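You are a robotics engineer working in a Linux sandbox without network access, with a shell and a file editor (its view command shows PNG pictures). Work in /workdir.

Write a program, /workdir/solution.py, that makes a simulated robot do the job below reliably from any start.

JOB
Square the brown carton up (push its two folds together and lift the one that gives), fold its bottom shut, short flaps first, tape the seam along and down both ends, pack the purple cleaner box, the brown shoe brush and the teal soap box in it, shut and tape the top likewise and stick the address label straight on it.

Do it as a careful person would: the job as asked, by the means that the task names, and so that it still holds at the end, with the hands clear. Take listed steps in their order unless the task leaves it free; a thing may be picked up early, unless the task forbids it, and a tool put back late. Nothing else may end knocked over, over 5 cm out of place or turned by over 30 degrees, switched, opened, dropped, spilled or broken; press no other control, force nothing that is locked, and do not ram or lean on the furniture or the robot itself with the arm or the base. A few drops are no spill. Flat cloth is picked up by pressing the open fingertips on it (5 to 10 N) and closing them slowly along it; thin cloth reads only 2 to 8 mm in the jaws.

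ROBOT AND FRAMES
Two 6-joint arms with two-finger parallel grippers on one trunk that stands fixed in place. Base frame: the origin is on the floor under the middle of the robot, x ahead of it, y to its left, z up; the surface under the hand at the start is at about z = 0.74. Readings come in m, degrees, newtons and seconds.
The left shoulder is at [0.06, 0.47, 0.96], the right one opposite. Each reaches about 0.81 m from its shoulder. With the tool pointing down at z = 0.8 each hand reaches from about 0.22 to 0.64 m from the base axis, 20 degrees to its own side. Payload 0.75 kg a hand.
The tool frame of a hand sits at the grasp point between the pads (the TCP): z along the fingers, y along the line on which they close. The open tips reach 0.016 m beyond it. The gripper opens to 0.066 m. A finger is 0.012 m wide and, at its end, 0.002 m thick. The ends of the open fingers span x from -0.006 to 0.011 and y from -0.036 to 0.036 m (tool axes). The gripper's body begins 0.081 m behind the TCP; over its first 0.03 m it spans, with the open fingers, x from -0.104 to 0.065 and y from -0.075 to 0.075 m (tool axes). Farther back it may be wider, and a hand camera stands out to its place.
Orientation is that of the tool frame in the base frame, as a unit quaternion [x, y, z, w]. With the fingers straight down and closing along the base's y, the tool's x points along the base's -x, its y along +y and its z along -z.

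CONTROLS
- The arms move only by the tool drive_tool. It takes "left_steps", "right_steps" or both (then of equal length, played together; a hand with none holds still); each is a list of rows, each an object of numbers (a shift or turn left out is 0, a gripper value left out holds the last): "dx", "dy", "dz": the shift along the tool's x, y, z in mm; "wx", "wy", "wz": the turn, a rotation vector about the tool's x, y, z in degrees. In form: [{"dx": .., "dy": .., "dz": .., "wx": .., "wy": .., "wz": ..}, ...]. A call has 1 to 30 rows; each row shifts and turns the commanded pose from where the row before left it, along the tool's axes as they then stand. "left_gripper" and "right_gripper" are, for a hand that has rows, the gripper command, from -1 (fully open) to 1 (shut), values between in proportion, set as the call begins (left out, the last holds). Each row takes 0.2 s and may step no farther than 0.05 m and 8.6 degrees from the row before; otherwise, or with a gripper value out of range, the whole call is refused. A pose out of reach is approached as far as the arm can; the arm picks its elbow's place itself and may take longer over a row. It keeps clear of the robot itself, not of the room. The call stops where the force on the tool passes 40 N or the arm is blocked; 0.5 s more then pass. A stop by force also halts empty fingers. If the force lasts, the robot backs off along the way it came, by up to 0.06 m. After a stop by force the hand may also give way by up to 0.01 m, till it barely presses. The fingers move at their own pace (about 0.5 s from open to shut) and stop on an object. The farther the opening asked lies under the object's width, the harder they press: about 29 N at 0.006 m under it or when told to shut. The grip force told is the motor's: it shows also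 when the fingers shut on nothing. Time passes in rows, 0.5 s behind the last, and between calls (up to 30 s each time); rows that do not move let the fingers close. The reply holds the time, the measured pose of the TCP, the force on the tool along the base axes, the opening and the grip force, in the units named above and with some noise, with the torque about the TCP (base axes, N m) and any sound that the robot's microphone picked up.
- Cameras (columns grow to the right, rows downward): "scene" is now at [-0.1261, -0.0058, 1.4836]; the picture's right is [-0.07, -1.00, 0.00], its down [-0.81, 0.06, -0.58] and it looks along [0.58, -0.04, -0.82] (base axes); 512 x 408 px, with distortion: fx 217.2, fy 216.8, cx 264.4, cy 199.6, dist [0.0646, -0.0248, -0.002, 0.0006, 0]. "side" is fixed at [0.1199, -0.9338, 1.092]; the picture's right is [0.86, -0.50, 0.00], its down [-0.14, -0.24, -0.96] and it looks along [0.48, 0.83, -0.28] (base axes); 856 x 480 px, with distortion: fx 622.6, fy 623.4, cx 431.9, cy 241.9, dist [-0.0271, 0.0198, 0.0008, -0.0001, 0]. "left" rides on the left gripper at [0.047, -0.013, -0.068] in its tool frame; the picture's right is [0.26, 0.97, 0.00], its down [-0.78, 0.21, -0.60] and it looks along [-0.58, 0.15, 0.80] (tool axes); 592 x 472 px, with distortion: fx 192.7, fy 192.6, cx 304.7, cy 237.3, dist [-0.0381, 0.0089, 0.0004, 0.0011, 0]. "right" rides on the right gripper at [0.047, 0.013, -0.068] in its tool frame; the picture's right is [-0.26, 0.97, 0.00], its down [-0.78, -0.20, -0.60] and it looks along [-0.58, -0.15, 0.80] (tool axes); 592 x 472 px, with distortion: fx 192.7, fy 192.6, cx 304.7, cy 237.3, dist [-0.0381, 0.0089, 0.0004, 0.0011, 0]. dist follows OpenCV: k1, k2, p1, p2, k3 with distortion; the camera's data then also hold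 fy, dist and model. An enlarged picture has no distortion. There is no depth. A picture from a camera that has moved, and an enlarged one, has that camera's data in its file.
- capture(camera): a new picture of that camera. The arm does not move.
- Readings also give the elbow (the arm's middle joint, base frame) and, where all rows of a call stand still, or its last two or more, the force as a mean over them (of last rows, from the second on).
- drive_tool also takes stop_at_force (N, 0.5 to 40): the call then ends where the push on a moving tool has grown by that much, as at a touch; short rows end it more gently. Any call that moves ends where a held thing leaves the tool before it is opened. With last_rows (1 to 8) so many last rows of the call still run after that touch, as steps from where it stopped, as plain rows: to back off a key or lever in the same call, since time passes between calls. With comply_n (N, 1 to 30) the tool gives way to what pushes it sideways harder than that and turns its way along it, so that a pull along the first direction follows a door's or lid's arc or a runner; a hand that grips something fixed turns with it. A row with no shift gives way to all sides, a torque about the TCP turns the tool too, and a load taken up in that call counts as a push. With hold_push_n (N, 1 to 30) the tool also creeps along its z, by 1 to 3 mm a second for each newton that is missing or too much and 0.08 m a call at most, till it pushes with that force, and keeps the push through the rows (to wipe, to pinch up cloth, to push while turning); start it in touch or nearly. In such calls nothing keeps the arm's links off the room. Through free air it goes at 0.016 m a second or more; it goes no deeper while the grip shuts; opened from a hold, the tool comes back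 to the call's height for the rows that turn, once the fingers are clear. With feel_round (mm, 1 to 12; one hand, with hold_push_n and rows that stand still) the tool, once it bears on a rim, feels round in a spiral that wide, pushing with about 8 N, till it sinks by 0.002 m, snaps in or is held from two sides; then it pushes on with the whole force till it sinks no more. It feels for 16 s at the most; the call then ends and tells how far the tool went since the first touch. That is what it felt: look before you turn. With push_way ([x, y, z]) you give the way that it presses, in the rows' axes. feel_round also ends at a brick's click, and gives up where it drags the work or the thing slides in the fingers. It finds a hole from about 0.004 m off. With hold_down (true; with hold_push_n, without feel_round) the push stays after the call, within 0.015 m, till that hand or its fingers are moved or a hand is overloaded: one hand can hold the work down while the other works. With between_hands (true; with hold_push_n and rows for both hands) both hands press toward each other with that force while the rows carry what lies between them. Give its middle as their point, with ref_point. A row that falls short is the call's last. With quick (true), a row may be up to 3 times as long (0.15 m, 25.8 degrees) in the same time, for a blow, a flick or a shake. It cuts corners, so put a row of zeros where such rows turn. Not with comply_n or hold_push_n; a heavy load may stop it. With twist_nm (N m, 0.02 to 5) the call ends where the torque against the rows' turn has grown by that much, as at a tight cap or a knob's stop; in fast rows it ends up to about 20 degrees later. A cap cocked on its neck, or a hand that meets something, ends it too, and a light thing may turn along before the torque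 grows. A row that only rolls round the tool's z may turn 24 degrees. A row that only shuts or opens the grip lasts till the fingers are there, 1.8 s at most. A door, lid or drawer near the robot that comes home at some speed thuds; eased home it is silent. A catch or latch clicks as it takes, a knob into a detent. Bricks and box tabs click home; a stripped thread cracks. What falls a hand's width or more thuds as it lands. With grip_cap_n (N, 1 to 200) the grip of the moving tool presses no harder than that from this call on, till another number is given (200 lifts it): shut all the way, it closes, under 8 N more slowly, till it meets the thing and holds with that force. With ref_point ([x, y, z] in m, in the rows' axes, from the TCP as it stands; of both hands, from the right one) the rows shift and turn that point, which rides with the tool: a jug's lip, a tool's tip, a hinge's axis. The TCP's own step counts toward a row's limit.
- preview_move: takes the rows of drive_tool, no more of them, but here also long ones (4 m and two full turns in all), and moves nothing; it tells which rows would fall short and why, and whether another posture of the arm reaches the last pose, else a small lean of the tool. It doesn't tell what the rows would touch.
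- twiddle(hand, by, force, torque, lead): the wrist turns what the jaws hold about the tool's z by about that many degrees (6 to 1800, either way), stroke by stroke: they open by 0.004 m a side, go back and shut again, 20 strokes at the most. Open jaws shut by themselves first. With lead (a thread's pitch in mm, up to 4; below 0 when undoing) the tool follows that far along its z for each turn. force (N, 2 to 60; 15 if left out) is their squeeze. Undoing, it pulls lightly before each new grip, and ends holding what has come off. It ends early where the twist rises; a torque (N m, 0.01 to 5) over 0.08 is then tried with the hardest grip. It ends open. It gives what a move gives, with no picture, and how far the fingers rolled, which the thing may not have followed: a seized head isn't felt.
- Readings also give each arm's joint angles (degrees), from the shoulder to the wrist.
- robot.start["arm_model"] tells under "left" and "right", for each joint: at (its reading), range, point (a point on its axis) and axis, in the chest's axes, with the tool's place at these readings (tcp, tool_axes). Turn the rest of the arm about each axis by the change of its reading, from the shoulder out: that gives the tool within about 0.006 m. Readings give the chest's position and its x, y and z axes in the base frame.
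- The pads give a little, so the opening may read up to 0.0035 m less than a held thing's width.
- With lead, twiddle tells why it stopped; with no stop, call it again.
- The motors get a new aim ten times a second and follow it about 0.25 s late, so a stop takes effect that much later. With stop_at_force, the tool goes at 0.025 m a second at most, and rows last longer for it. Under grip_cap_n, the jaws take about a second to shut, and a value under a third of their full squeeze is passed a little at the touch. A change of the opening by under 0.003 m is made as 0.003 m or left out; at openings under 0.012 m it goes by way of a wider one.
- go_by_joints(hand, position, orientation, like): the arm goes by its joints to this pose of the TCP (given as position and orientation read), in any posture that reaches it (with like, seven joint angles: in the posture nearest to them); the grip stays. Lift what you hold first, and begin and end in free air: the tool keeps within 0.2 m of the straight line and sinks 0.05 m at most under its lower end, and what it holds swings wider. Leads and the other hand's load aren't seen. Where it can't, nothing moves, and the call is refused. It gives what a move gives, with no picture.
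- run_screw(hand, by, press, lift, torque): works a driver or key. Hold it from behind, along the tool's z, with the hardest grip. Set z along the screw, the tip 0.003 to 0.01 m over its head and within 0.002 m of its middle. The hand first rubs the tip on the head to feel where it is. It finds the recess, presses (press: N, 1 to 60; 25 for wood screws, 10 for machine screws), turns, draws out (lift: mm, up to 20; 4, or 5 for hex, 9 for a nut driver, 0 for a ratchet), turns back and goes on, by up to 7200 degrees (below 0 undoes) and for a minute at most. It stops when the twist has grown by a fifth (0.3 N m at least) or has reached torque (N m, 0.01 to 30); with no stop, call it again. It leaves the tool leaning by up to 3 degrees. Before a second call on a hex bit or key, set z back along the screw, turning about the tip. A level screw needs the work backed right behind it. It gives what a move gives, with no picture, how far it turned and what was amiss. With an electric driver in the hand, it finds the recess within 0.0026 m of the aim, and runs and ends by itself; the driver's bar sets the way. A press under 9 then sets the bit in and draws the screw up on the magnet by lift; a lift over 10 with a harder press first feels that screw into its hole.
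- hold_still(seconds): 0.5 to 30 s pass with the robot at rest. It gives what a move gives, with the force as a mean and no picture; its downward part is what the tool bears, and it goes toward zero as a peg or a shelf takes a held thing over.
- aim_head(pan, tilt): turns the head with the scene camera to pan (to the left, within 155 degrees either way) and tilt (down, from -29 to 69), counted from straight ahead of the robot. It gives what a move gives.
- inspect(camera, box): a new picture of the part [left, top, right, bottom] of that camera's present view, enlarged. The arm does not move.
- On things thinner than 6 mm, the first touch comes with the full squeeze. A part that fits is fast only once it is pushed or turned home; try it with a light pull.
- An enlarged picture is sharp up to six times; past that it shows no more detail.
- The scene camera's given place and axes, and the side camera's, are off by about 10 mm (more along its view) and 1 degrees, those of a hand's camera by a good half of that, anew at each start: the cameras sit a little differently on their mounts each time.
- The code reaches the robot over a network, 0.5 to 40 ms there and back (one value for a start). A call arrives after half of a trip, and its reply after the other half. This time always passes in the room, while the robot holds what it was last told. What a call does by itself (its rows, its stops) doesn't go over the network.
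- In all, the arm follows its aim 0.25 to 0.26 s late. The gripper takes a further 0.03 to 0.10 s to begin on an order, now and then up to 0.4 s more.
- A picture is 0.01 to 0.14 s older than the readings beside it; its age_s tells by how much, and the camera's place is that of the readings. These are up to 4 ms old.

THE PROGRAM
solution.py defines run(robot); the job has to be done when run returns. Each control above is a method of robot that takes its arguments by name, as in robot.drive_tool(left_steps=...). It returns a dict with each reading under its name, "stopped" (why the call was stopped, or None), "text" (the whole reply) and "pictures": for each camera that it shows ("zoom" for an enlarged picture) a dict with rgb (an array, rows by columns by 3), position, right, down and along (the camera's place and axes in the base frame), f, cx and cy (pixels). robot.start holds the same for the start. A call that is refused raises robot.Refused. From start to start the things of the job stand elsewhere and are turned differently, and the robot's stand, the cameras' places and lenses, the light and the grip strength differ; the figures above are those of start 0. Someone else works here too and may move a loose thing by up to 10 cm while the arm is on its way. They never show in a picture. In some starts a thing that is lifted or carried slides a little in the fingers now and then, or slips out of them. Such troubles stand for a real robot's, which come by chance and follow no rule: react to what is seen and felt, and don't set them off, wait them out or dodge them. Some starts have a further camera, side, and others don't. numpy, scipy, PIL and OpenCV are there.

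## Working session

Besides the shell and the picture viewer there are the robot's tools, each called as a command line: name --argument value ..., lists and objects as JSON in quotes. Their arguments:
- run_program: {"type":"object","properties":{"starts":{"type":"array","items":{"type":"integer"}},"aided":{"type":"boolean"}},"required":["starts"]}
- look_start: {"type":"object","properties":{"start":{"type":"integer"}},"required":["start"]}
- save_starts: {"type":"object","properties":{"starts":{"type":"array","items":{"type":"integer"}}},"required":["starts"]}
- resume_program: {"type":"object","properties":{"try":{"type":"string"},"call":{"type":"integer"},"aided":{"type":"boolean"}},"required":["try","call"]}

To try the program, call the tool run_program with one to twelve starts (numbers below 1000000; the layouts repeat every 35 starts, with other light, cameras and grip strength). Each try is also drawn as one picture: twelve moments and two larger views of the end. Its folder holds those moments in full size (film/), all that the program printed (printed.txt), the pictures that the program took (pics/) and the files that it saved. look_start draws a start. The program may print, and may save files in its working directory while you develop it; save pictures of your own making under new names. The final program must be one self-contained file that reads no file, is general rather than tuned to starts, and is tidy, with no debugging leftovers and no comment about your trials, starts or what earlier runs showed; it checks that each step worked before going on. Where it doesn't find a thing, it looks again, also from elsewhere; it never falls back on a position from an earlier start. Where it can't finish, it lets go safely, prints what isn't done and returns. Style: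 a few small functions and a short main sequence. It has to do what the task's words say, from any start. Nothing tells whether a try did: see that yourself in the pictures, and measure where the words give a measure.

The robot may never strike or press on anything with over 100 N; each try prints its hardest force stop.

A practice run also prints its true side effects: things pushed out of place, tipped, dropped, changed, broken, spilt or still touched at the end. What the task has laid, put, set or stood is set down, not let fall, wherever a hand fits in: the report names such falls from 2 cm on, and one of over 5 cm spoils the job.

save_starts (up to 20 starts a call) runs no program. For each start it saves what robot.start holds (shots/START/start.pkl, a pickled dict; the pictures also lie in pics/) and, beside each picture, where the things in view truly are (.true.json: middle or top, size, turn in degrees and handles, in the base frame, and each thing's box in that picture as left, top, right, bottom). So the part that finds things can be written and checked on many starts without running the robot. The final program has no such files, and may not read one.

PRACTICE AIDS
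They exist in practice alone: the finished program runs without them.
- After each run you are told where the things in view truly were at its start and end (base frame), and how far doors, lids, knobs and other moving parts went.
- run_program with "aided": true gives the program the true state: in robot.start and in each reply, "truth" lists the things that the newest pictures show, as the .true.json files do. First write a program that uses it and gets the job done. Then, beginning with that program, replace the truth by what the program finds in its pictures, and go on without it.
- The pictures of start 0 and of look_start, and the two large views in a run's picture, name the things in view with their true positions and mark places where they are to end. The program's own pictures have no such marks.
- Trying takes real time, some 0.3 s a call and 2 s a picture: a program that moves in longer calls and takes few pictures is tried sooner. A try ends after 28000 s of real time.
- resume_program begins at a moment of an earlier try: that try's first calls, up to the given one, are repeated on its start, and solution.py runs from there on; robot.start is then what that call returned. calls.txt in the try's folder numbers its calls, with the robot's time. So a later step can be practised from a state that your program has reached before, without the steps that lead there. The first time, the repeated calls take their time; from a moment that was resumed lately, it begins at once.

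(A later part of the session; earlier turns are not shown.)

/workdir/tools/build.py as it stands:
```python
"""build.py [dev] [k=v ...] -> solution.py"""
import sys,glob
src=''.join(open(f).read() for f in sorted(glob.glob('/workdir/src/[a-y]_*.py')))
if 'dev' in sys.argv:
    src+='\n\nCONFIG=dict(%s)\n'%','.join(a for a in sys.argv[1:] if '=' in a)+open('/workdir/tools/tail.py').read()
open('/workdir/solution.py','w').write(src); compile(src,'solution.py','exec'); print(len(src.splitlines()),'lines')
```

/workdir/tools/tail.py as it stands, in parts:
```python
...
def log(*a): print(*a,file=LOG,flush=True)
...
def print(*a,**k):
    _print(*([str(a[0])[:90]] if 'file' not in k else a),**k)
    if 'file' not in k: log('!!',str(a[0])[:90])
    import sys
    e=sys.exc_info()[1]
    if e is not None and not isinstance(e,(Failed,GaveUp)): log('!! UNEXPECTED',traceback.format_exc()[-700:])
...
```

```bash
cd /workdir; cat src/k_tape.py; cat src/m_main.py
```

```text
# ------------------------------------------------------------------ taping

SEAM = [(along, 0) for along in np.linspace(-.096, .096, 17)]
NEAR_END, FAR_END = ([(along, -.012), (along, -.031), (along, -.051)] for along in (-.114, .114))
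BESIDE = (-.055, -.045, -.038, .038, .045, .055)
AT_END = .126                               # from the carton's middle to the roller's, when that touches an end
FAR_STROKES = np.array([(-.031, -.031), (-.039, -.055), (-.016, -.008)])    # from which height to which
NEAR_STROKES = np.array([(-.029, -.029), (-.035, -.055), (-.016, -.007)])
ON_TOP = [(lean, 0) for lean in range(46)]
LYING = sorted(itertools.product(range(56, 86), range(-15, 1)), key=lambda way: -5 * way[0] - way[1])


def on_handle(gun, angle=0, reach=ROLLER[0] - GUN_GRIP[0], aside=0.0):
    """The right hand on the gun's handle, with the handle raised by this angle about the nose."""
    grip = GUN_GRIP + vec(ROLLER[0] - GUN_GRIP[0] - reach * cos(angle), 0, GUN_HEIGHT + reach * sin(angle))
    to_the_left = (gun.place(GUN_GRIP) - SHOULDER[RIGHT]) @ heading(gun.yaw)[1] < 0
    rolls = (-60, 167) if to_the_left else (-167, 60)   # the wrist is near one of its ends, and keeps to that one
    return {RIGHT: rolled_within(RIGHT, (gun.place(grip) + vec(0, aside, 0), rot_z(gun.yaw) @ rot_x(180)), *rolls)}


def rolling(box, held, along, height, across, lean, tilt):
    """The right hand's pose with the roller at this place over the top; the handle leans back and tilts right."""
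    u, w = heading(box.yaw)
    nose = tilted(u, lean)
    R = turn(u * tilt) @ np.column_stack([nose, np.cross(-w, nose), -w]) @ held[1].T
    return box.at(along, across, box.top + height) - R @ held[0], R


def on_far_end(height, depth, aside=0.0):
    """Where to aim the roller to press at this height: the deeper, the more it sinks and drifts to the right."""
    press = max(depth, 0)
    return AT_END - depth, height + .29 * press, aside + .1 * press, [(-4 - 160 * press, tilt) for tilt in range(26)]


def on_near_end(height, depth, aside=0.0):
    """Likewise; here the roller drifts to the left, the more the lower it is."""
    return depth - AT_END, height, aside + .002 + .17 * min(height, 0), LYING


def see_gun(job):
    if not job.rig.holds():
        raise Failed("the tape gun has slipped out")
    return held_gun(job.eyes.from_hand(RIGHT), job.rig.pose(RIGHT))


def take_gun(job):
    """Raises the handle with a light grip, so that the gun swivels in the jaws till its nose is well ahead of them."""
    rig = job.rig
    gun = job.gun = job.approach(job.gun, lambda g: raised(on_handle(g), .15), jaws={RIGHT: .055})
    rig.swing(raised(on_handle(gun), .12))
    rig.move(raised(on_handle(gun), .04), settle=True)
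    rig.move(on_handle(gun), step=.015, settle=True)
    rig.take([RIGHT], .012, .03)
    rig.take([RIGHT], .012, .03, force=13)
    job.gun, job.put_back = None, lambda: lay_gun_down(job)
    rig.move(*(on_handle(gun, angle) for angle in (15, 30, 42)), step=.025)
    rig.take([RIGHT], .012, .03)
    rig.move(raised(on_handle(gun, 40), .1), step=.025)


def lay_gun_down(job):
    """Sets the gun's nose where it lay, and lowers the handle about it."""
    rig, place, roller = job.rig, job.gun_place, see_gun(job)[0]
    up = max(0, job.carton.top + .13 - place_of(RIGHT, rig.joints(RIGHT), roller)[2])
    try:
        rig.draw_in(RIGHT, up)
    except Stopped:                         # small steps do not get the arm away from the robot's body
        rig.jump(RIGHT, leaning(RIGHT, shifted(rig.pose(RIGHT), vec(0, -.06, max(up, .03)))))
    aside = np.clip(job.carton.y - .27 - place.y, 0, .08)       # clear of the things beside the mat
    rig.swing(raised(on_handle(place, 40, aside=aside), .07), roller)
    rig.move(raised(on_handle(place, 40), .07))
    ahead, _, below = see_gun(job)[0]
    angle, reach = math.degrees(math.atan2(below, ahead)), math.hypot(ahead, below)
    rig.move(raised(on_handle(place, angle, reach), .03), settle=True)
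    with suppress(Stopped):
        rig.move(*(raised(on_handle(place, angle * part, reach), .003) for part in (1, .5, 0)), step=.01)
    job.put_back, job.gun = None, place
    rig.grip({RIGHT: .055})
    rig.move(raised(on_handle(place, 0, reach), .16), step=.03)


class Strip:
    """Leads the roller over a shut carton, from its far end toward the robot.

    A place of the roller is (along, height, across, ways); ways are leans and tilts of the handle, the best first.
    """

    def __init__(self, job):
        self.job, self.rig, self.held = job, job.rig, see_gun(job)

    def pose(self, along, height, across=0.0, ways=ON_TOP):
        height += self.job.roller_error if ways is ON_TOP else min(self.job.roller_error, 0)
        for way in ways:
            pose = rolling(self.job.carton, self.held, along, height, across, *way)
            if np.linalg.norm(to_wrist(RIGHT, pose)) < .548 and off_body(pose) > .008:
                break
        return {RIGHT: leaning(RIGHT, pose, .58)}

    def insist(self, move, *poses, **how):
        """Friction may stop a move, and the robot may keep the hand a little off its own body."""
        for _ in range(3):
            with suppress(Stopped):
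                return move(*poses, **how)
            hold_down(self.job)             # a stop also ends the left hand's push
        if np.linalg.norm(self.rig.pose(RIGHT)[0] - poses[-1][RIGHT][0]) > .025:
            raise Failed("the tape gun is held up")

    def roll(self, *places, step=.007, settle=False):
        self.insist(self.rig.move, *(self.pose(*place) for place in places), step=step, settle=settle)

    def line_up(self):
        pose = self.rig.pose(RIGHT)
        self.held = lined_up(self.job.eyes.look(pose[0] + pose[1] @ self.held[0] * .3, .22), pose, self.held)

    def look(self):
        """Finds out how the gun has shifted in the jaws."""
        self.held = see_gun(self.job)
        self.line_up()

    def hover(self, *place):
        self.insist(self.rig.swing, self.pose(*place), point=self.held[0])
        self.look()
        self.roll(place, step=.03, settle=True)

    def tack(self):
        """Shuts the right flap with the roller, and fixes both with a short piece; feels the top's height by it."""
        self.hover(.06, .13, -.02)
        self.hover(.06, .075, -.013)
        self.roll((.06, .04, -.013), (.06, .015), (.06, -.012, .002), (-.035, -.012, .003), step=.008)
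        roller = place_of(RIGHT, self.rig.joints(RIGHT), see_gun(self.job)[0])
        self.job.roller_error = np.clip(roller[2] - self.job.carton.top - .01, -.02, .008)
        self.roll((-.03, .15), step=.025)

    def stroke(self, place, start, end, aside, depths):
        """Presses the roller on an end, harder and harder till the tape is heard to take; returns how deep."""
        self.roll(place(start, -.016, aside), step=.012)
        self.look()
        self.roll(place(start, -.016, aside), step=.03, settle=True)
        self.rig.heard.clear()
        for depth in depths:
            self.roll(place(start, depth, aside))
            if "rip" in self.rig.heard:
                break
        self.roll(place(end, depth, aside))
        self.roll(place(end, 0, aside), place(end, -.016, aside), step=.012)
        return depth if "rip" in self.rig.heard else None

    def down_end(self, place, strokes, higher, depths):
        """Tapes an end in strokes, with a rip for every 2 cm; those after the first need to be little harder."""
        enough, rips, before = depths[-1], 0, self.job.carton
        for start, end in strokes[-1:] + higher if higher > 0 else strokes + higher:     # the last is the topmost
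            for aside, lower in ((0, 0), (-.005, .006), (.005, -.002)):
                depth = self.stroke(place, start - lower, end - lower, aside, [d for d in depths if d <= enough])
                rips += self.rig.heard.count("rip")
                enough = depths[-1] if depth is None else max(depth + .011, depths[2])
                if depth is not None or rips >= len(strokes):
                    break
                if not self.job.find_carton().is_at(before, .06, 14):
                    raise Failed("the carton has shifted")

    def far_end(self):
        self.hover(.15, .06)
        self.roll(on_far_end(-.02, -.021), step=.035)
        self.down_end(on_far_end, FAR_STROKES, self.job.bare["far end"], (0, .028, .038, .047))
        self.roll(on_far_end(.02, -.02), (.14, .04), step=.02)
        self.job.find_carton()

    def along_top(self, start, again):
        """The arm gives way sideways as it presses; that is measured and made up for as the roller goes."""
        give, w, farther = .006, heading(self.job.carton.yaw)[1], (0, .007, .012, .004)[again]
        self.hover(start + farther, .035)
        for along in np.linspace(start + farther, -.099 - farther * .7, round((start + .099) / .048) + 1):
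            self.roll((along, -.011 - .002 * again, np.interp(along, (.05, .09), (.006, .002)) - give), step=.008)
            self.line_up()
            (p, R), (goal, aimed) = self.rig.pose(RIGHT), self.rig.goal(RIGHT)
            give = np.clip((p - goal + (R - aimed) @ self.held[0]) @ w, 0, .012)
        self.roll((-.097, .03), step=.012)

    def seam(self):
        """Rolls along the seam, and again over any gap that the head camera shows below the raised gun."""
        start = .094
        for again in range(self.job.passes, self.job.passes + 3):
            self.along_top(start, again % 4)
            self.roll((-.03, .15), step=.025)
            self.job.find_carton()
            bare = np.array(SEAM[:13])[~head_sees(self.job, SEAM[:13]), 0]
            if not len(bare):
                break
            start = np.clip(bare.max() + .03, -.04, .094)
        self.roll((-.097, .04), step=.03)

    def shove(self, yaw):
        """Pushes the carton on a bit with the roller, and back to this yaw; the left hand goes along above its flap."""
        box, by = self.job.carton, min(lacking_room(self.job.carton) + .011, .04)
        pushed, aside = box.moved(heading(box.yaw)[0] * by), np.clip((box.yaw - yaw) * .002, -.012, .012)
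        self.roll(on_near_end(-.016, -.016, aside), step=.012)
        self.look()
        self.roll(on_near_end(-.016, -.016, aside), step=.03, settle=True)
        with suppress(Stopped):
            self.rig.move(folding(box, 75, [LEFT], .034), step=.01)
            self.rig.move(self.pose(*on_near_end(-.016, by, aside)) | folding(pushed, 75, [LEFT], .034), step=.007)
        self.job.carton = pushed
        self.roll(on_near_end(-.016, -.022), on_near_end(.02, -.022), step=.012)
        if abs(self.job.find_carton().yaw - yaw) > 14:
            raise Failed("the carton has turned aside")

    def near_end(self):
        if lacking_room(self.job.carton) > .115:
            raise Failed("the carton has come too near")
        self.hover(-.11, .04, 0, LYING)
        self.roll(on_near_end(.02, -.016), step=.012)
        before = self.job.carton
        for _ in range(5):
            if lacking_room(self.job.carton) > .008:
                self.shove(before.yaw)
        if self.job.carton is not before:
            hold_down(self.job)
        strokes = NEAR_STROKES if lacking_room(self.job.carton) < .012 else NEAR_STROKES[::2]
        self.down_end(on_near_end, strokes, self.job.bare["near end"], (.009, .013, .017, .021))

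    def tear_off(self):
        """Draws the tape over the blade, and takes the gun out of the head camera's way."""
        self.rig.move(raised({RIGHT: self.rig.pose(RIGHT)}, .14), step=.025)
        self.held = see_gun(self.job)
        self.rig.swing(self.pose(0, .15, -.16), self.held[0])


def taped(view, box, places):
    """For each place on the seam's line, as (along, height): whether it is redder than the card beside it."""
    redness = np.where(np.isin(view.kind, (CARD, TAPE, WOOD)), view.hue[..., 0], np.nan)

    def shown(along, height, acrosses, otherwise):
        points = np.array([box.at(along, across, box.top + height) for across in acrosses])
        return np.nanmedian(np.append(view.sample(redness, points), otherwise))

    return np.array([shown(*place, (.001, .005, .009, .013), 0) > shown(*place, BESIDE, HUES[CARD][0]) + .05
                     for place in places])


def head_sees(job, places):
    return taped(job.eyes.look(job.carton.at(z=job.carton.top), .2), job.carton, places)


def behind(box):
    """The right hand beyond the far end, with its camera looking back between the open fingers."""
    u = heading(box.yaw)[0]
    pose = leaning(RIGHT, (box.at(.175, -.005, box.top + .005), frame(tilted(u, 12), u)))
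    return {RIGHT: rolled_within(RIGHT, pose, -167, 167)}


def far_end_taped(job):
    rig, box = job.rig, job.find_carton()
    rig.swing(raised(behind(box), .1), jaws={RIGHT: OPEN})
    rig.move(behind(box), settle=True)
    view = job.eyes.from_hand(RIGHT)
    rig.move(raised(behind(box), .12))
    return taped(view, fitted(view, box), FAR_END)


def tack_down(job, strip):
    """An open flap's inner face may pass for tape, so the tape is looked for only once the flaps may be shut."""
    for tacks in range(4):
        if (tacks or job.carton.right > 80) and head_sees(job, SEAM[:13]).sum() > 5:
            return job.find_carton(replace(job.carton, right=90))
        strip.tack()
    raise Failed("the tape does not take")


def gaps(job, seen):
    """What is still to be taped, and how much higher to aim there; after two passes, 4 cm down an end will do."""
    seen = {name: places[:2] if job.passes > 1 and name != "seam" else places for name, places in seen.items()}
    return {name: .007 * (int(places[-1]) - int(places[0])) for name, places in seen.items() if not places.all()}


def lay_tape(job):
    """Goes over what is bare, and once more over the near end if that shows a gap."""
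    strip = Strip(job)
    tack_down(job, strip)
    for again in (False, True):
        for name, lay in zip(STRIP, (strip.far_end, strip.seam, strip.near_end)):
            if name in job.bare:
                lay()
                del job.bare[name]
        strip.tear_off()
        job.find_carton()
        job.bare = {} if again else gaps(job, {"near end": head_sees(job, NEAR_END)})
        if not job.bare:
            break
    job.passes += 1


def find_bare(job):
    far = far_end_taped(job)
    job.rig.swing({RIGHT: READY[RIGHT]})
    return gaps(job, dict(zip(STRIP, (far, head_sees(job, SEAM), head_sees(job, NEAR_END)))))


def put_right(job):
    """Sets a carton whose flaps are tacked shut where the gun gets at what is still bare."""
    if min(job.carton.left, job.carton.right) < 80:
        return
    box, spot = job.find_carton(), work_spot(job, job.carton.legs)
    if set(job.bare) == {"near end"}:
        spot = spot.moved(heading(spot.yaw)[0] * lacking_room(spot))
    if not box.is_at(spot, .035, 10):
        spot = box.toward(spot, 1)
        unsqueeze(job, spot, *squeeze(job, spot))
        job.rig.swing(READY)


def seal(job, shut):
    """Shuts the long flaps, and tapes the seam and both ends while the left hand holds the carton."""
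    rig = job.rig
    if job.bare:
        if job.gun is None:                 # it has slipped out
            rig.swing(REST)
            find_gun(job)
        put_right(job)
        shut(job)
        take_gun(job)
        job.find_carton()
        lay_tape(job)
        lay_gun_down(job)
        lifted = raised({LEFT: rig.pose(LEFT)}, .02)
        rig.move(lifted, raised(backed(lifted, .07), .02), step=.02)
    job.bare = find_bare(job)
    if job.bare:
        raise Failed("tape is missing on the " + " and the ".join(sorted(job.bare)))
    job.bare, job.passes = dict.fromkeys(STRIP, 0), 0


# ------------------------------------------------------------------ the job

TRIES = 6


def tried(move):
    """Whether a move on the way out of trouble succeeded."""
    try:
        move()
    except Exception as trouble:
        print(f"While letting go: {trouble}")
        return False
    return True


def let_go(job):
    """Sets down what the hands hold, and takes them out of the way."""
    rig = job.rig
    for _ in range(TRIES):
        if not job.put_back or not rig.holds() or tried(job.put_back):
            break
    job.put_back = None
    for move in (lambda: rig.grip({h: min(rig.width(h) + .03, OPEN) * (rig.width(h) > .002) for h in SIDE}),
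                 lambda: rig.move(backed(rig.poses(), .04), step=.02),
                 lambda: rig.move(at_least(rig.poses(), 1.03)),
                 lambda: rig.jump(LEFT, READY[LEFT]), lambda: rig.jump(RIGHT, READY[RIGHT])):
        tried(move)


def attempt(job, step, *arguments):
    """Does a step, with a few more tries if it fails."""
    for _ in range(TRIES):
        try:
            return step(job, *arguments)
        except Exception as trouble:        # whatever it is, the hands are not to be left in the work
            print(f"{step.__name__}: {trouble}")
            let_go(job)
    raise GaveUp


def seal_bottom(job):
    seal(job, shut_long_flaps)


def seal_top(job):
    seal(job, shut_top)


STEPS = [("calibrate", get_ready), ("look the table over", survey), ("clear the work place", clear_table),
         ("square the carton up", square_up), ("stand it on its top flaps", stand_up),
         ("fold the short bottom flaps", crease_bottom), ("turn it to the gun", turn_to_work),
         ("shut and tape the bottom", seal_bottom), ("turn it over", turn_over), ("open the top", open_top),
         *((f"pack the {name}", pack, name) for name in PACKING),
         ("fold the short top flaps", crease_top), ("shut and tape the top", seal_top),
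         ("take the label", take_label), ("stick it on", lay_label), ("press it down", press_label)]


def run(robot):
    job = Job(robot)
    for number, (_, step, *arguments) in enumerate(STEPS):
        try:
            attempt(job, step, *arguments)
        except GaveUp:
            print("Not done: " + "; ".join(name for name, *_ in STEPS[number:]))
            return
    let_go(job)
```

```bash
cd /workdir; grep -n '!!' runs/111_start2194/log.txt | head; grep -n -B28 -A14 'held thing left' runs/111_start2194/log.txt | cut -c1-170 | head -80; ls runs/111_start2194/pics | tail -30
```

```text
551:!! seal_top: stopped in row 4 (right hand): the held thing left the tool; the commanded pose 
560:!! seal_top: the tape gun is not to be seen
568:!! seal_top: the tape gun is not to be seen
576:!! seal_top: the tape gun is not to be seen
584:!! seal_top: the tape gun is not to be seen
592:!! seal_top: the tape gun is not to be seen
598:!! Not done: shut and tape the top; take the label; stick it on; press it down
522- 524  736.7 far_end:3            d4  R[ 0  0 -2] w22 F11 
523- 525  737.8 far_end:3            d3  R[ 5 -5 -1] w22 F27 
524- 526  738.7 far_end:3            d2  R[ 7 -6  2] w22 F20 
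525- 527  739.6 far_end:3            d2  R[ 7 -7  2] w22 F21 
526- 528  740.9 far_end:3            d4  R[ 6 -6  3] w22 F6 
527- 529  742.5 far_end:3            d5  R[ 0 -1  1] w22 F23 heard: snap 
528-D far h-39 sag36 a0 e5 w22 d47  > 
529-     find pic109 far_end:3 carton (0.393 -0.021 -11) 0.1s
530- 531  743.5 far_end:3            d2  R[0 0 0] w22 F13 
531-     gun cap32 sag30 skew0 roller[0.182 0.033 0.137] 
532-     line pic110 [155 -23 -37] 0 > [154  -9 -37] 5 None
533- 534  745.0 far_end:3            d2  R[1 2 7] w22 F2 
534- 535  745.7 far_end:3            d1  R[-1  1 -2] w22 F4 
535- 536  746.4 far_end:3            d1  R[-2  1 -8] w22 F23 
536- 537  747.8 far_end:3            d4  R[ 1 -2 -7] w22 F12 
537- 538  748.9 far_end:3            d3  R[ 5 -7 -3] w22 F13 
538- 539  749.8 far_end:3            d2  R[ 6 -7 -2] w23 F13 heard: rip 
539- 540  751.1 far_end:3            d4  R[ 6 -9 -4] w23 F4 
540- 541  752.8 far_end:3            d5  R[ 0 -3 -2] w22 F16 heard: snap 
541-D far h-45 sag35 a-5 e5 w22 d38 R > R
542- 542  754.4 far_end:3            d5  R[ 0 -3 -1] w22 F14 
543-     gun cap33 sag12 skew4 roller[0.208 0.047 0.061] 
544-     line pic111 [127 -96  -4] -15 > [125 -12 -27] 5 None
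545- 545  755.8 far_end:3            d2  R[ 0 -2 -7] w22 F11 
546- 546  756.5 far_end:3            d1  R[0 0 0] w22 F11 
547- 547  757.8 far_end:3            d4  R[-1  0  1] w22 F12 
548- 548  759.0 far_end:3            d3  R[ 4 -3  5] w22 F26 heard: rip 
549- 549  760.1 far_end:3            d3  R[ 2 -3  5] w22 F12 
550: 550  762.1 far_end:3            d4  R[ 0  0 14] w0 F3 heard: snap, thud stopped in row 4 (right hand): the held thing left the tool
551:!! seal_top: stopped in row 4 (right hand): the held thing left the tool; the commanded pose 
552- 551  763.3 tried:3              d3  L[0 0 0] w66 F2 R[0 0 0] w0 F3 
553- 552  764.4 tried:3              d3  L[ 2 -1 13] w66 F16 R[-2  1 17] w0 F20 
554- 553  766.1 tried:3              d6  L[ 1  4 13] w66 F8 R[-2 -3 18] w0 F7 
555- 554  767.5 tried:3              g0  L[-133  194    3] w66 F12 
556- 555  769.6 tried:3              g0  R[-281 -213  -72] w0 F11 
557-     GUN pic112 None -
558- 558  771.8 seal:5               d8  L[ 0  1 -2] w66 F11 R[ 0  0 -1] w0 F11 
559-     FIND FAILED pic115 Gun(x=0.7587230307738428, y=-0.1192546694091493, yaw=141.0, size=(0, 0, 0), colours=(4, 5), name='tape gun') | -
560-!! seal_top: the tape gun is not to be seen
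561- 564  774.1 tried:3              d3  L[ 0  2 -1] w66 F10 R[ 0 -2  0] w0 F9 
562- 565  775.2 tried:3              d3  L[ 0  0 -2] w66 F11 R[-1 -1 -2] w0 F11 
563- 566  776.1 tried:3              d2  L[ 0  0 -2] w66 F4 R[-1 -1 -1] w0 F5 
564- 567  777.8 tried:3              g0  L[  -3 -218  -50] w66 F11 
565- 568  779.5 tried:3              g0  R[ -1 192 -47] w0 F7 
632_zoom.json
632_zoom.png
633_zoom.json
633_zoom.png
634_left.json
634_left.png
635_right.json
635_right.png
642_zoom.json
642_zoom.png
643_zoom.json
643_zoom.png
644_zoom.json
644_zoom.png
645_left.json
645_left.png
646_right.json
646_right.png
654_zoom.json
654_zoom.png
655_zoom.json
655_zoom.png
656_zoom.json
656_zoom.png
657_left.json
657_left.png
658_right.json
658_right.png
664_zoom.json
664_zoom.png
```

View /workdir/runs/111_start2194/film.png

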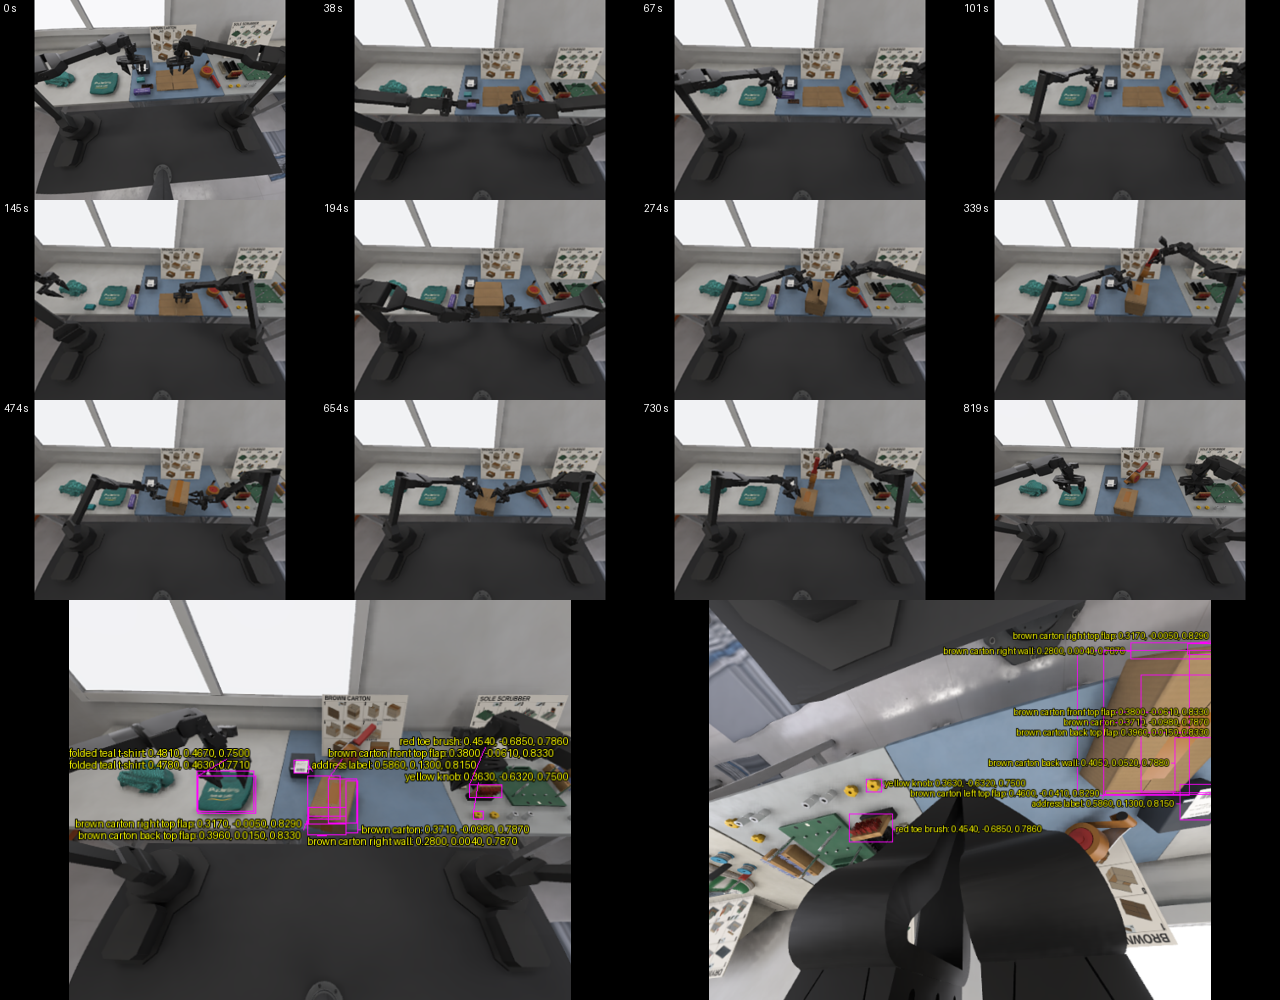

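```bash
cd /workdir; cat > /tmp/sag.py <<'E'
import glob,re
import numpy as np
allv=[]
for d in sorted(glob.glob('/workdir/runs/1[01][0-9]_start*')):
    n=int(d.split('/')[-1][:3])
    if n<104: continue
    try: L=open(d+'/log.txt').read().split('\n')
    except: continue
    prev=None
    for i,l in enumerate(L):
        m=re.search(r'gun cap(-?\d+) sag(-?\d+) skew(-?\d+)',l)
        if m:
            c,s,k=map(int,m.groups()); allv.append((c,s,k))
            ctx=L[i-1].split()[2] if len(L[i-1].split())>2 else ''
            if s<17 or abs(k)>6:
                lost=[j-i for j in range(i,min(i+60,len(L))) if 'left the tool' in L[j] or 'slipped' in L[j]]
                print(d[-13:],i,ctx,(c,s,k),'prev',prev,'lost',lost[:1])
            prev=(c,s,k)
a=np.array(allv);print(len(a),np.percentile(a,[0,1,5,50,95,99,100],axis=0).T)
E
python /tmp/sag.py | cut -c1-120 | awk 'NR<=45 || /\[\[|^ \[/'; sed -n '/^def held_gun/,/^def [a-z_]*(/p' src/*.py | head -40
```

```text
104_start2116 177 tack:2 (5, 16, -3) prev (4, 17, -3) lost []
104_start2116 182 tack:3 (6, 16, -3) prev (5, 16, -3) lost []
104_start2116 188 tack:4 (7, 10, 0) prev (6, 16, -3) lost []
104_start2116 193 far_end:1 (8, 11, 0) prev (7, 10, 0) lost []
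104_start2116 199 far_end:3 (9, 10, 0) prev (8, 11, 0) lost []
104_start2116 208 far_end:3 (10, 12, -3) prev (9, 10, 0) lost []
104_start2116 218 far_end:3 (11, 14, -3) prev (10, 12, -3) lost []
104_start2116 247 near_end:1 (13, 9, -1) prev (12, 19, -4) lost []
104_start2116 254 near_end:10 (14, -4, 2) prev (13, 9, -1) lost []
104_start2116 266 near_end:10 (15, -3, 2) prev (14, -4, 2) lost []
104_start2116 277 near_end:10 (16, -5, 3) prev (15, -3, 2) lost []
104_start2116 290 near_end:10 (17, -5, 2) prev (16, -5, 3) lost []
104_start2116 301 tear_off:2 (18, -4, 2) prev (17, -5, 2) lost []
104_start2121 327 near_end:10 (18, 31, 8) prev (17, 37, 6) lost []
104_start2121 335 tear_off:2 (19, 29, 8) prev (18, 31, 8) lost []
104_start2123 242 far_end:3 (11, 46, -7) prev (10, 45, -4) lost []
104_start2123 253 seam:4 (12, 45, -7) prev (11, 46, -7) lost []
105_start2100 242 seam:4 (12, 47, -8) prev (11, 47, -6) lost []
105_start2100 638 seam:4 (41, 40, -7) prev (40, 40, -6) lost []
105_start2100 707 near_end:10 (47, 25, 7) prev (46, 26, 6) lost []
105_start2100 720 near_end:10 (48, 23, 8) prev (47, 25, 7) lost []
105_start2100 746 near_end:10 (50, 25, 7) prev (49, 25, 5) lost []
105_start2100 772 near_end:10 (52, 23, 8) prev (51, 29, 6) lost []
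105_start2118 744 near_end:10 (50, 33, 10) prev (49, 45, 4) lost []
105_start2118 753 tear_off:2 (51, 40, 8) prev (50, 33, 10) lost []
105_start2121 575 near_end:1 (34, 34, 8) prev (33, 49, -2) lost []
105_start2121 615 near_end:10 (38, 35, 10) prev (37, 47, 0) lost []
105_start2121 625 near_end:10 (39, 32, 11) prev (38, 35, 10) lost []
105_start2121 634 tear_off:2 (40, 43, 7) prev (39, 32, 11) lost []
105_start2123 616 near_end:10 (38, 34, 8) prev (37, 43, 1) lost [26]
105_start2123 626 near_end:10 (39, 34, 8) prev (38, 34, 8) lost [16]
108_start2145 310 tear_off:4 (18, 38, 7) prev (17, 33, 6) lost []
108_start2145 598 near_end:10 (38, 36, 9) prev (37, 36, 2) lost []
108_start2145 610 near_end:10 (39, 36, 11) prev (38, 36, 9) lost []
108_start2145 619 near_end:10 (40, 38, 10) prev (39, 36, 11) lost []
108_start2145 627 tear_off:2 (41, 37, 10) prev (40, 38, 10) lost []
108_start2145 629 tear_off:4 (42, 41, 10) prev (41, 37, 10) lost []
108_start2147 592 shove:4 (37, 36, -11) prev (36, 41, -5) lost []
108_start2147 604 shove:4 (38, 22, -14) prev (37, 36, -11) lost []
108_start2147 614 shove:4 (39, 2, -14) prev (38, 22, -14) lost []
108_start2147 626 shove:4 (40, -6, -10) prev (39, 2, -14) lost []
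108_start2147 629 the (41, -5, -10) prev (40, -6, -10) lost []
108_start2166 238 far_end:3 (11, 48, -8) prev (10, 48, -4) lost []
108_start2168 629 near_end:10 (39, 43, 7) prev (38, 45, 3) lost []
108_start2168 639 near_end:10 (40, 41, 7) prev (39, 43, 7) lost []
1829 [[  1.     4.     5.    24.    50.    62.    73.  ]
 [ -8.    10.28  27.    46.    53.    55.72  67.  ]
 [-14.    -7.    -3.     0.     7.    12.    14.  ]]
def held_gun(view, pose):
    """The place of the roller and the gun's axes in the tool's frame, as the hand's camera shows them."""
    reddish = (view.hue[..., 0] > .2) & (view.hue.sum(2) > .17) & (view.light > .06)
    red = np.where(reddish, 1, -1).astype(np.float32)
    whole = np.maximum(red, view.votes((TAPE,), (MAT, PALE)))

    def parts(values, *solids):
        p, R = gun_in_tool(*values)
        return [(solid @ R.T + p) @ pose[1].T + pose[0] for solid in solids]

    def score(values):
        return view.score(red, parts(values, HANDLE, HUB)) + .3 * view.score(whole, parts(values, ROLL))

    rough = sorted(itertools.product(range(-15, 66, 5), (-5, 3, 11), (-.01, .005, .02), (0,), (.006,)), key=score)
    best = max((climb(score, start, (2, 2, .003, .001, .002)) for start in rough[-4:]), key=score)
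    p, R = gun_in_tool(*best)
    return p + R @ ROLLER, R


def lined_up(view, pose, held):
```

```bash
cd /workdir/tools; python build.py; python lint.py; cd ..; wc -l solution.py; grep -n -i -E 'open\(|pickle|print\(|truth|import ' solution.py
```

```text
2167 lines
unused ['run']
undefined []
2167 solution.py
6:import copy
7:import itertools
8:import math
9:import re
10:from contextlib import suppress
11:from dataclasses import dataclass, replace
13:import cv2
14:import numpy as np
15:from scipy.optimize import least_squares
16:from scipy.spatial.transform import Rotation
2112:        print(f"While letting go: {trouble}")
2137:            print(f"{step.__name__}: {trouble}")
2165:            print("Not done: " + "; ".join(name for name, *_ in STEPS[number:]))
```

run_program --starts '[2200,2201,2202,2203,2204,2205,2206,2207,2208,2209,2210,2211]'

```text
start 2200: the program ran to its end; ended at 964 s after 699 calls; force stops 0; side effects: none; picture: runs/112_start2200/film.png
truly, at the start (base frame, m): brown carton middle [0.438, -0.195, 0.742], turned -90.0 degrees; purple cleaner box middle [0.308, 0.035, 0.761], turned -88.0 degrees; brown carton inside top [0.398, -0.195, 0.818], turned -90.0 degrees; brown shoe brush middle [0.381, 0.03, 0.756], turned -93.0 degrees; teal soap box middle [0.453, 0.02, 0.754], turned -95.0 degrees; address label middle [0.536, 0.03, 0.815], turned -90.0 degrees; brown carton back bottom flap middle [0.354, -0.345, 0.751], turned to 0.0 degrees (shut 90.0, open 0.0); brown carton front bottom flap middle [0.354, -0.195, 0.742], turned to 0.0 degrees (shut 90.0, open 0.0); brown carton left bottom flap middle [0.358, -0.16, 0.748], turned to 0.0 degrees (shut 90.0, open 0.0); brown carton back wall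 middle [0.438, -0.345, 0.751], turned to 178.0 degrees (shut 90.0, open 0.0); brown carton left wall middle [0.438, -0.16, 0.748], turned to 2.0 degrees (shut 90.0, open 0.0); brown carton back top flap middle [0.522, -0.345, 0.751], turned to 0.0 degrees (shut 90.0, open 0.0); brown carton front top flap middle [0.522, -0.195, 0.742], turned to 0.0 degrees (shut 90.0, open 0.0); brown carton left top flap middle [0.518, -0.16, 0.748], turned to 0.0 degrees (shut 90.0, open 0.0); label feeder middle [0.574, 0.03, 0.777], turned -90.0 degrees; red tape gun middle [0.447, -0.576, 0.769], turned 10.0 degrees
truly, at the end (base frame, m): brown carton middle [0.409, -0.155, 0.787], turned 160.0 degrees; purple cleaner box middle [0.429, -0.129, 0.768], turned -19.0 degrees; brown carton inside top [0.435, -0.082, 0.748], turned 160.0 degrees; brown shoe brush middle [0.402, -0.052, 0.764], turned -20.0 degrees; teal soap box middle [0.5, -0.086, 0.761], turned -18.0 degrees; address label middle [0.429, -0.117, 0.835], turned -108.0 degrees; folded teal t-shirt middle [0.428, 0.363, 0.771], turned -89.0 degrees; folded teal t-shirt middle [0.431, 0.367, 0.75], turned -91.0 degrees; brown carton front top flap middle [0.422, -0.119, 0.833], turned to 89.9 degrees (shut 90.0, open 0.0); brown carton right top flap middle [0.365, -0.056, 0.829], turned to 89.7 degrees (shut 90.0, open 0.0); brown carton left top flap middle [0.503, -0.108, 0.829], turned to 89.7 degrees (shut 90.0, open 0.0); red tape gun middle [0.451, -0.581, 0.769], turned 11.0 degrees; brown carton front bottom flap middle [0.422, -0.119, 0.742], turned to 90.0 degrees (shut 90.0, open 0.0); brown carton right wall middle [0.329, -0.044, 0.787], turned to 89.0 degrees (shut 90.0, open 0.0); brown carton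 back top flap middle [0.446, -0.045, 0.833], turned to 90.0 degrees (shut 90.0, open 0.0); brown carton back wall middle [0.459, -0.009, 0.787], turned to 91.0 degrees (shut 90.0, open 0.0)
truly, parts that move: brown carton back bottom flap turns from 90 (shut) to 0 (open) degrees: 0 at the start, -2.7 to 90.5 on the way, 90 at the end; brown carton front bottom flap turns from 90 (shut) to 0 (open) degrees: 0 at the start, -1.8 to 90.5 on the way, 90 at the end; brown carton left bottom flap turns from 90 (shut) to 0 (open) degrees: 0 at the start, -7.4 to 159.4 on the way, 89.7 at the end; brown carton back wall turns from 90 (shut) to 0 (open) degrees: 178 at the start, 45 to 178 on the way, 91 at the end; brown carton left wall turns from 90 (shut) to 0 (open) degrees: 2 at the start, 2 to 135 on the way, 89 at the end; brown carton back top flap turns from 90 (shut) to 0 (open) degrees: 0 at the start, -84.9 to 90.3 on the way, 90 at the end; brown carton front top flap turns from 90 (shut) to 0 (open) degrees: 0 at the start, -87.1 to 90.3 on the way, 89.9 at the end; brown carton left top flap turns from 90 (shut) to 0 (open) degrees: 0 at the start, 0 to 118.4 on the way, 89.7 at the end
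pack: there is no room for the hand round the cleaner box

start 2201: the program ran to its end; ended at 930 s after 656 calls; force stops 0; side effects: none; picture: runs/112_start2201/film.png
truly, at the start (base frame, m): brown carton middle [0.493, -0.23, 0.742], turned -102.0 degrees; purple cleaner box middle [0.343, 0.052, 0.761], turned -85.0 degrees; brown carton inside top [0.455, -0.221, 0.818], turned -102.0 degrees; brown shoe brush middle [0.459, 0.078, 0.756], turned 149.0 degrees; teal soap box middle [0.442, -0.045, 0.754], turned -79.0 degrees; address label middle [0.6, 0.039, 0.815], turned -107.0 degrees; brown carton back bottom flap middle [0.379, -0.358, 0.751], turned to 0.0 degrees (shut 90.0, open 0.0); brown carton front bottom flap middle [0.411, -0.212, 0.742], turned to 0.0 degrees (shut 90.0, open 0.0); brown carton left bottom flap middle [0.423, -0.178, 0.748], turned to 0.0 degrees (shut 90.0, open 0.0); brown carton right bottom flap middle [0.376, -0.393, 0.744], turned to -0.0 degrees (shut 90.0, open 0.0); brown carton back wall middle [0.461, -0.376, 0.751], turned to 178.0 degrees (shut 90.0, open 0.0); brown carton left wall middle [0.501, -0.195, 0.748], turned to 2.0 degrees (shut 90.0, open 0.0); label feeder middle [0.636, 0.028, 0.777], turned -107.0 degrees; brown carton back top flap middle [0.543, -0.394, 0.751], turned to 0.0 degrees (shut 90.0, open 0.0); folded teal t-shirt middle [0.478, 0.363, 0.771], turned -89.0 degrees; brown carton left top flap middle [0.579, -0.212, 0.748], turned to 0.0 degrees (shut 90.0, open 0.0)
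truly, at the end (base frame, m): brown carton middle [0.406, -0.121, 0.787], turned 162.0 degrees; purple cleaner box middle [0.409, -0.093, 0.768], turned -17.0 degrees; brown carton inside top [0.429, -0.048, 0.748], turned 162.0 degrees; brown shoe brush middle [0.377, -0.02, 0.764], turned 164.0 degrees; teal soap box middle [0.488, -0.054, 0.761], turned -18.0 degrees; address label middle [0.417, -0.084, 0.836], turned -106.0 degrees; folded teal t-shirt middle [0.478, 0.363, 0.771], turned -89.0 degrees; folded teal t-shirt middle [0.481, 0.367, 0.75], turned -91.0 degrees; brown carton front top flap middle [0.417, -0.085, 0.833], turned to 89.8 degrees (shut 90.0, open 0.0); brown carton right top flap middle [0.358, -0.025, 0.829], turned to 89.8 degrees (shut 90.0, open 0.0); brown carton right wall middle [0.322, -0.013, 0.787], turned to 89.2 degrees (shut 90.0, open 0.0); brown carton back top flap middle [0.439, -0.011, 0.833], turned to 90.1 degrees (shut 90.0, open 0.0); brown carton back wall middle [0.451, 0.026, 0.787], turned to 90.8 degrees (shut 90.0, open 0.0); brown carton left top flap middle [0.498, -0.071, 0.829], turned to 89.8 degrees (shut 90.0, open 0.0); red tape gun middle [0.503, -0.579, 0.769], turned 6.0 degrees; brown carton front bottom flap middle [0.417, -0.085, 0.742], turned to 90.0 degrees (shut 90.0, open 0.0)
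truly, parts that move: brown carton back bottom flap turns from 90 (shut) to 0 (open) degrees: 0 at the start, -0.9 to 90.8 on the way, 90 at the end; brown carton front bottom flap turns from 90 (shut) to 0 (open) degrees: 0 at the start, -1.4 to 90.7 on the way, 90 at the end; brown carton left bottom flap turns from 90 (shut) to 0 (open) degrees: 0 at the start, -7.8 to 158.4 on the way, 89.7 at the end; brown carton right bottom flap turns from 90 (shut) to 0 (open) degrees: -0 at the start, -11.8 to 158.5 on the way, 89.7 at the end; brown carton back wall turns from 90 (shut) to 0 (open) degrees: 178 at the start, 45 to 178 on the way, 90.8 at the end; brown carton left wall turns from 90 (shut) to 0 (open) degrees: 2 at the start, 2 to 135 on the way, 89.2 at the end; brown carton back top flap turns from 90 (shut) to 0 (open) degrees: 0 at the start, -82 to 90.3 on the way, 90.1 at the end; brown carton left top flap turns from 90 (shut) to 0 (open) degrees: 0 at the start, 0 to 120.6 on the way, 89.8 at the end
park: stopped in row 7 (left hand): the held thing left the tool; the commanded pose is now the measured one

start 2202: the program ran to its end; ended at 960 s after 683 calls; force stops 0; side effects: none; picture: runs/112_start2202/film.png
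truly, at the start (base frame, m): brown carton middle [0.473, -0.228, 0.742], turned -80.0 degrees; purple cleaner box middle [0.36, 0.003, 0.761], turned -83.0 degrees; brown carton inside top [0.434, -0.235, 0.818], turned -80.0 degrees; brown shoe brush middle [0.497, 0.109, 0.756], turned 62.0 degrees; teal soap box middle [0.479, -0.026, 0.754], turned 96.0 degrees; address label middle [0.608, 0.058, 0.815], turned -103.0 degrees; brown carton front bottom flap middle [0.39, -0.243, 0.742], turned to 0.0 degrees (shut 90.0, open 0.0); brown carton back bottom flap middle [0.415, -0.39, 0.751], turned to 0.0 degrees (shut 90.0, open 0.0); brown carton left bottom flap middle [0.388, -0.207, 0.748], turned to 0.0 degrees (shut 90.0, open 0.0); brown carton right bottom flap middle [0.425, -0.424, 0.744], turned to -0.0 degrees (shut 90.0, open 0.0); brown carton back wall middle [0.498, -0.376, 0.751], turned to 178.0 degrees (shut 90.0, open 0.0); brown carton left wall middle [0.467, -0.194, 0.748], turned to 2.0 degrees (shut 90.0, open 0.0); brown carton right wall middle [0.504, -0.411, 0.744], turned to 2.0 degrees (shut 90.0, open 0.0); brown carton front top flap middle [0.555, -0.214, 0.742], turned to 0.0 degrees (shut 90.0, open 0.0); brown carton back top flap middle [0.581, -0.362, 0.751], turned to 0.0 degrees (shut 90.0, open 0.0); brown carton left top flap middle [0.546, -0.18, 0.748], turned to 0.0 degrees (shut 90.0, open 0.0)
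truly, at the end (base frame, m): brown carton middle [0.41, -0.129, 0.787], turned 165.0 degrees; purple cleaner box middle [0.414, -0.1, 0.768], turned -11.0 degrees; brown carton inside top [0.43, -0.055, 0.748], turned 165.0 degrees; brown shoe brush middle [0.382, -0.025, 0.764], turned 165.0 degrees; teal soap box middle [0.495, -0.055, 0.761], turned 162.0 degrees; address label middle [0.417, -0.093, 0.836], turned -104.0 degrees; folded teal t-shirt middle [0.478, 0.363, 0.771], turned -89.0 degrees; folded teal t-shirt middle [0.481, 0.367, 0.75], turned -91.0 degrees; brown carton front top flap middle [0.42, -0.092, 0.833], turned to 89.5 degrees (shut 90.0, open 0.0); brown carton right top flap middle [0.358, -0.035, 0.829], turned to 89.8 degrees (shut 90.0, open 0.0); brown carton back top flap middle [0.438, -0.017, 0.833], turned to 90.2 degrees (shut 90.0, open 0.0); brown carton right wall middle [0.321, -0.025, 0.787], turned to 89.0 degrees (shut 90.0, open 0.0); brown carton back wall middle [0.447, 0.02, 0.787], turned to 91.0 degrees (shut 90.0, open 0.0); brown carton left top flap middle [0.5, -0.074, 0.829], turned to 89.8 degrees (shut 90.0, open 0.0); brown carton front bottom flap middle [0.42, -0.092, 0.742], turned to 90.0 degrees (shut 90.0, open 0.0); brown carton right bottom flap middle [0.358, -0.035, 0.745], turned to 89.7 degrees (shut 90.0, open 0.0)
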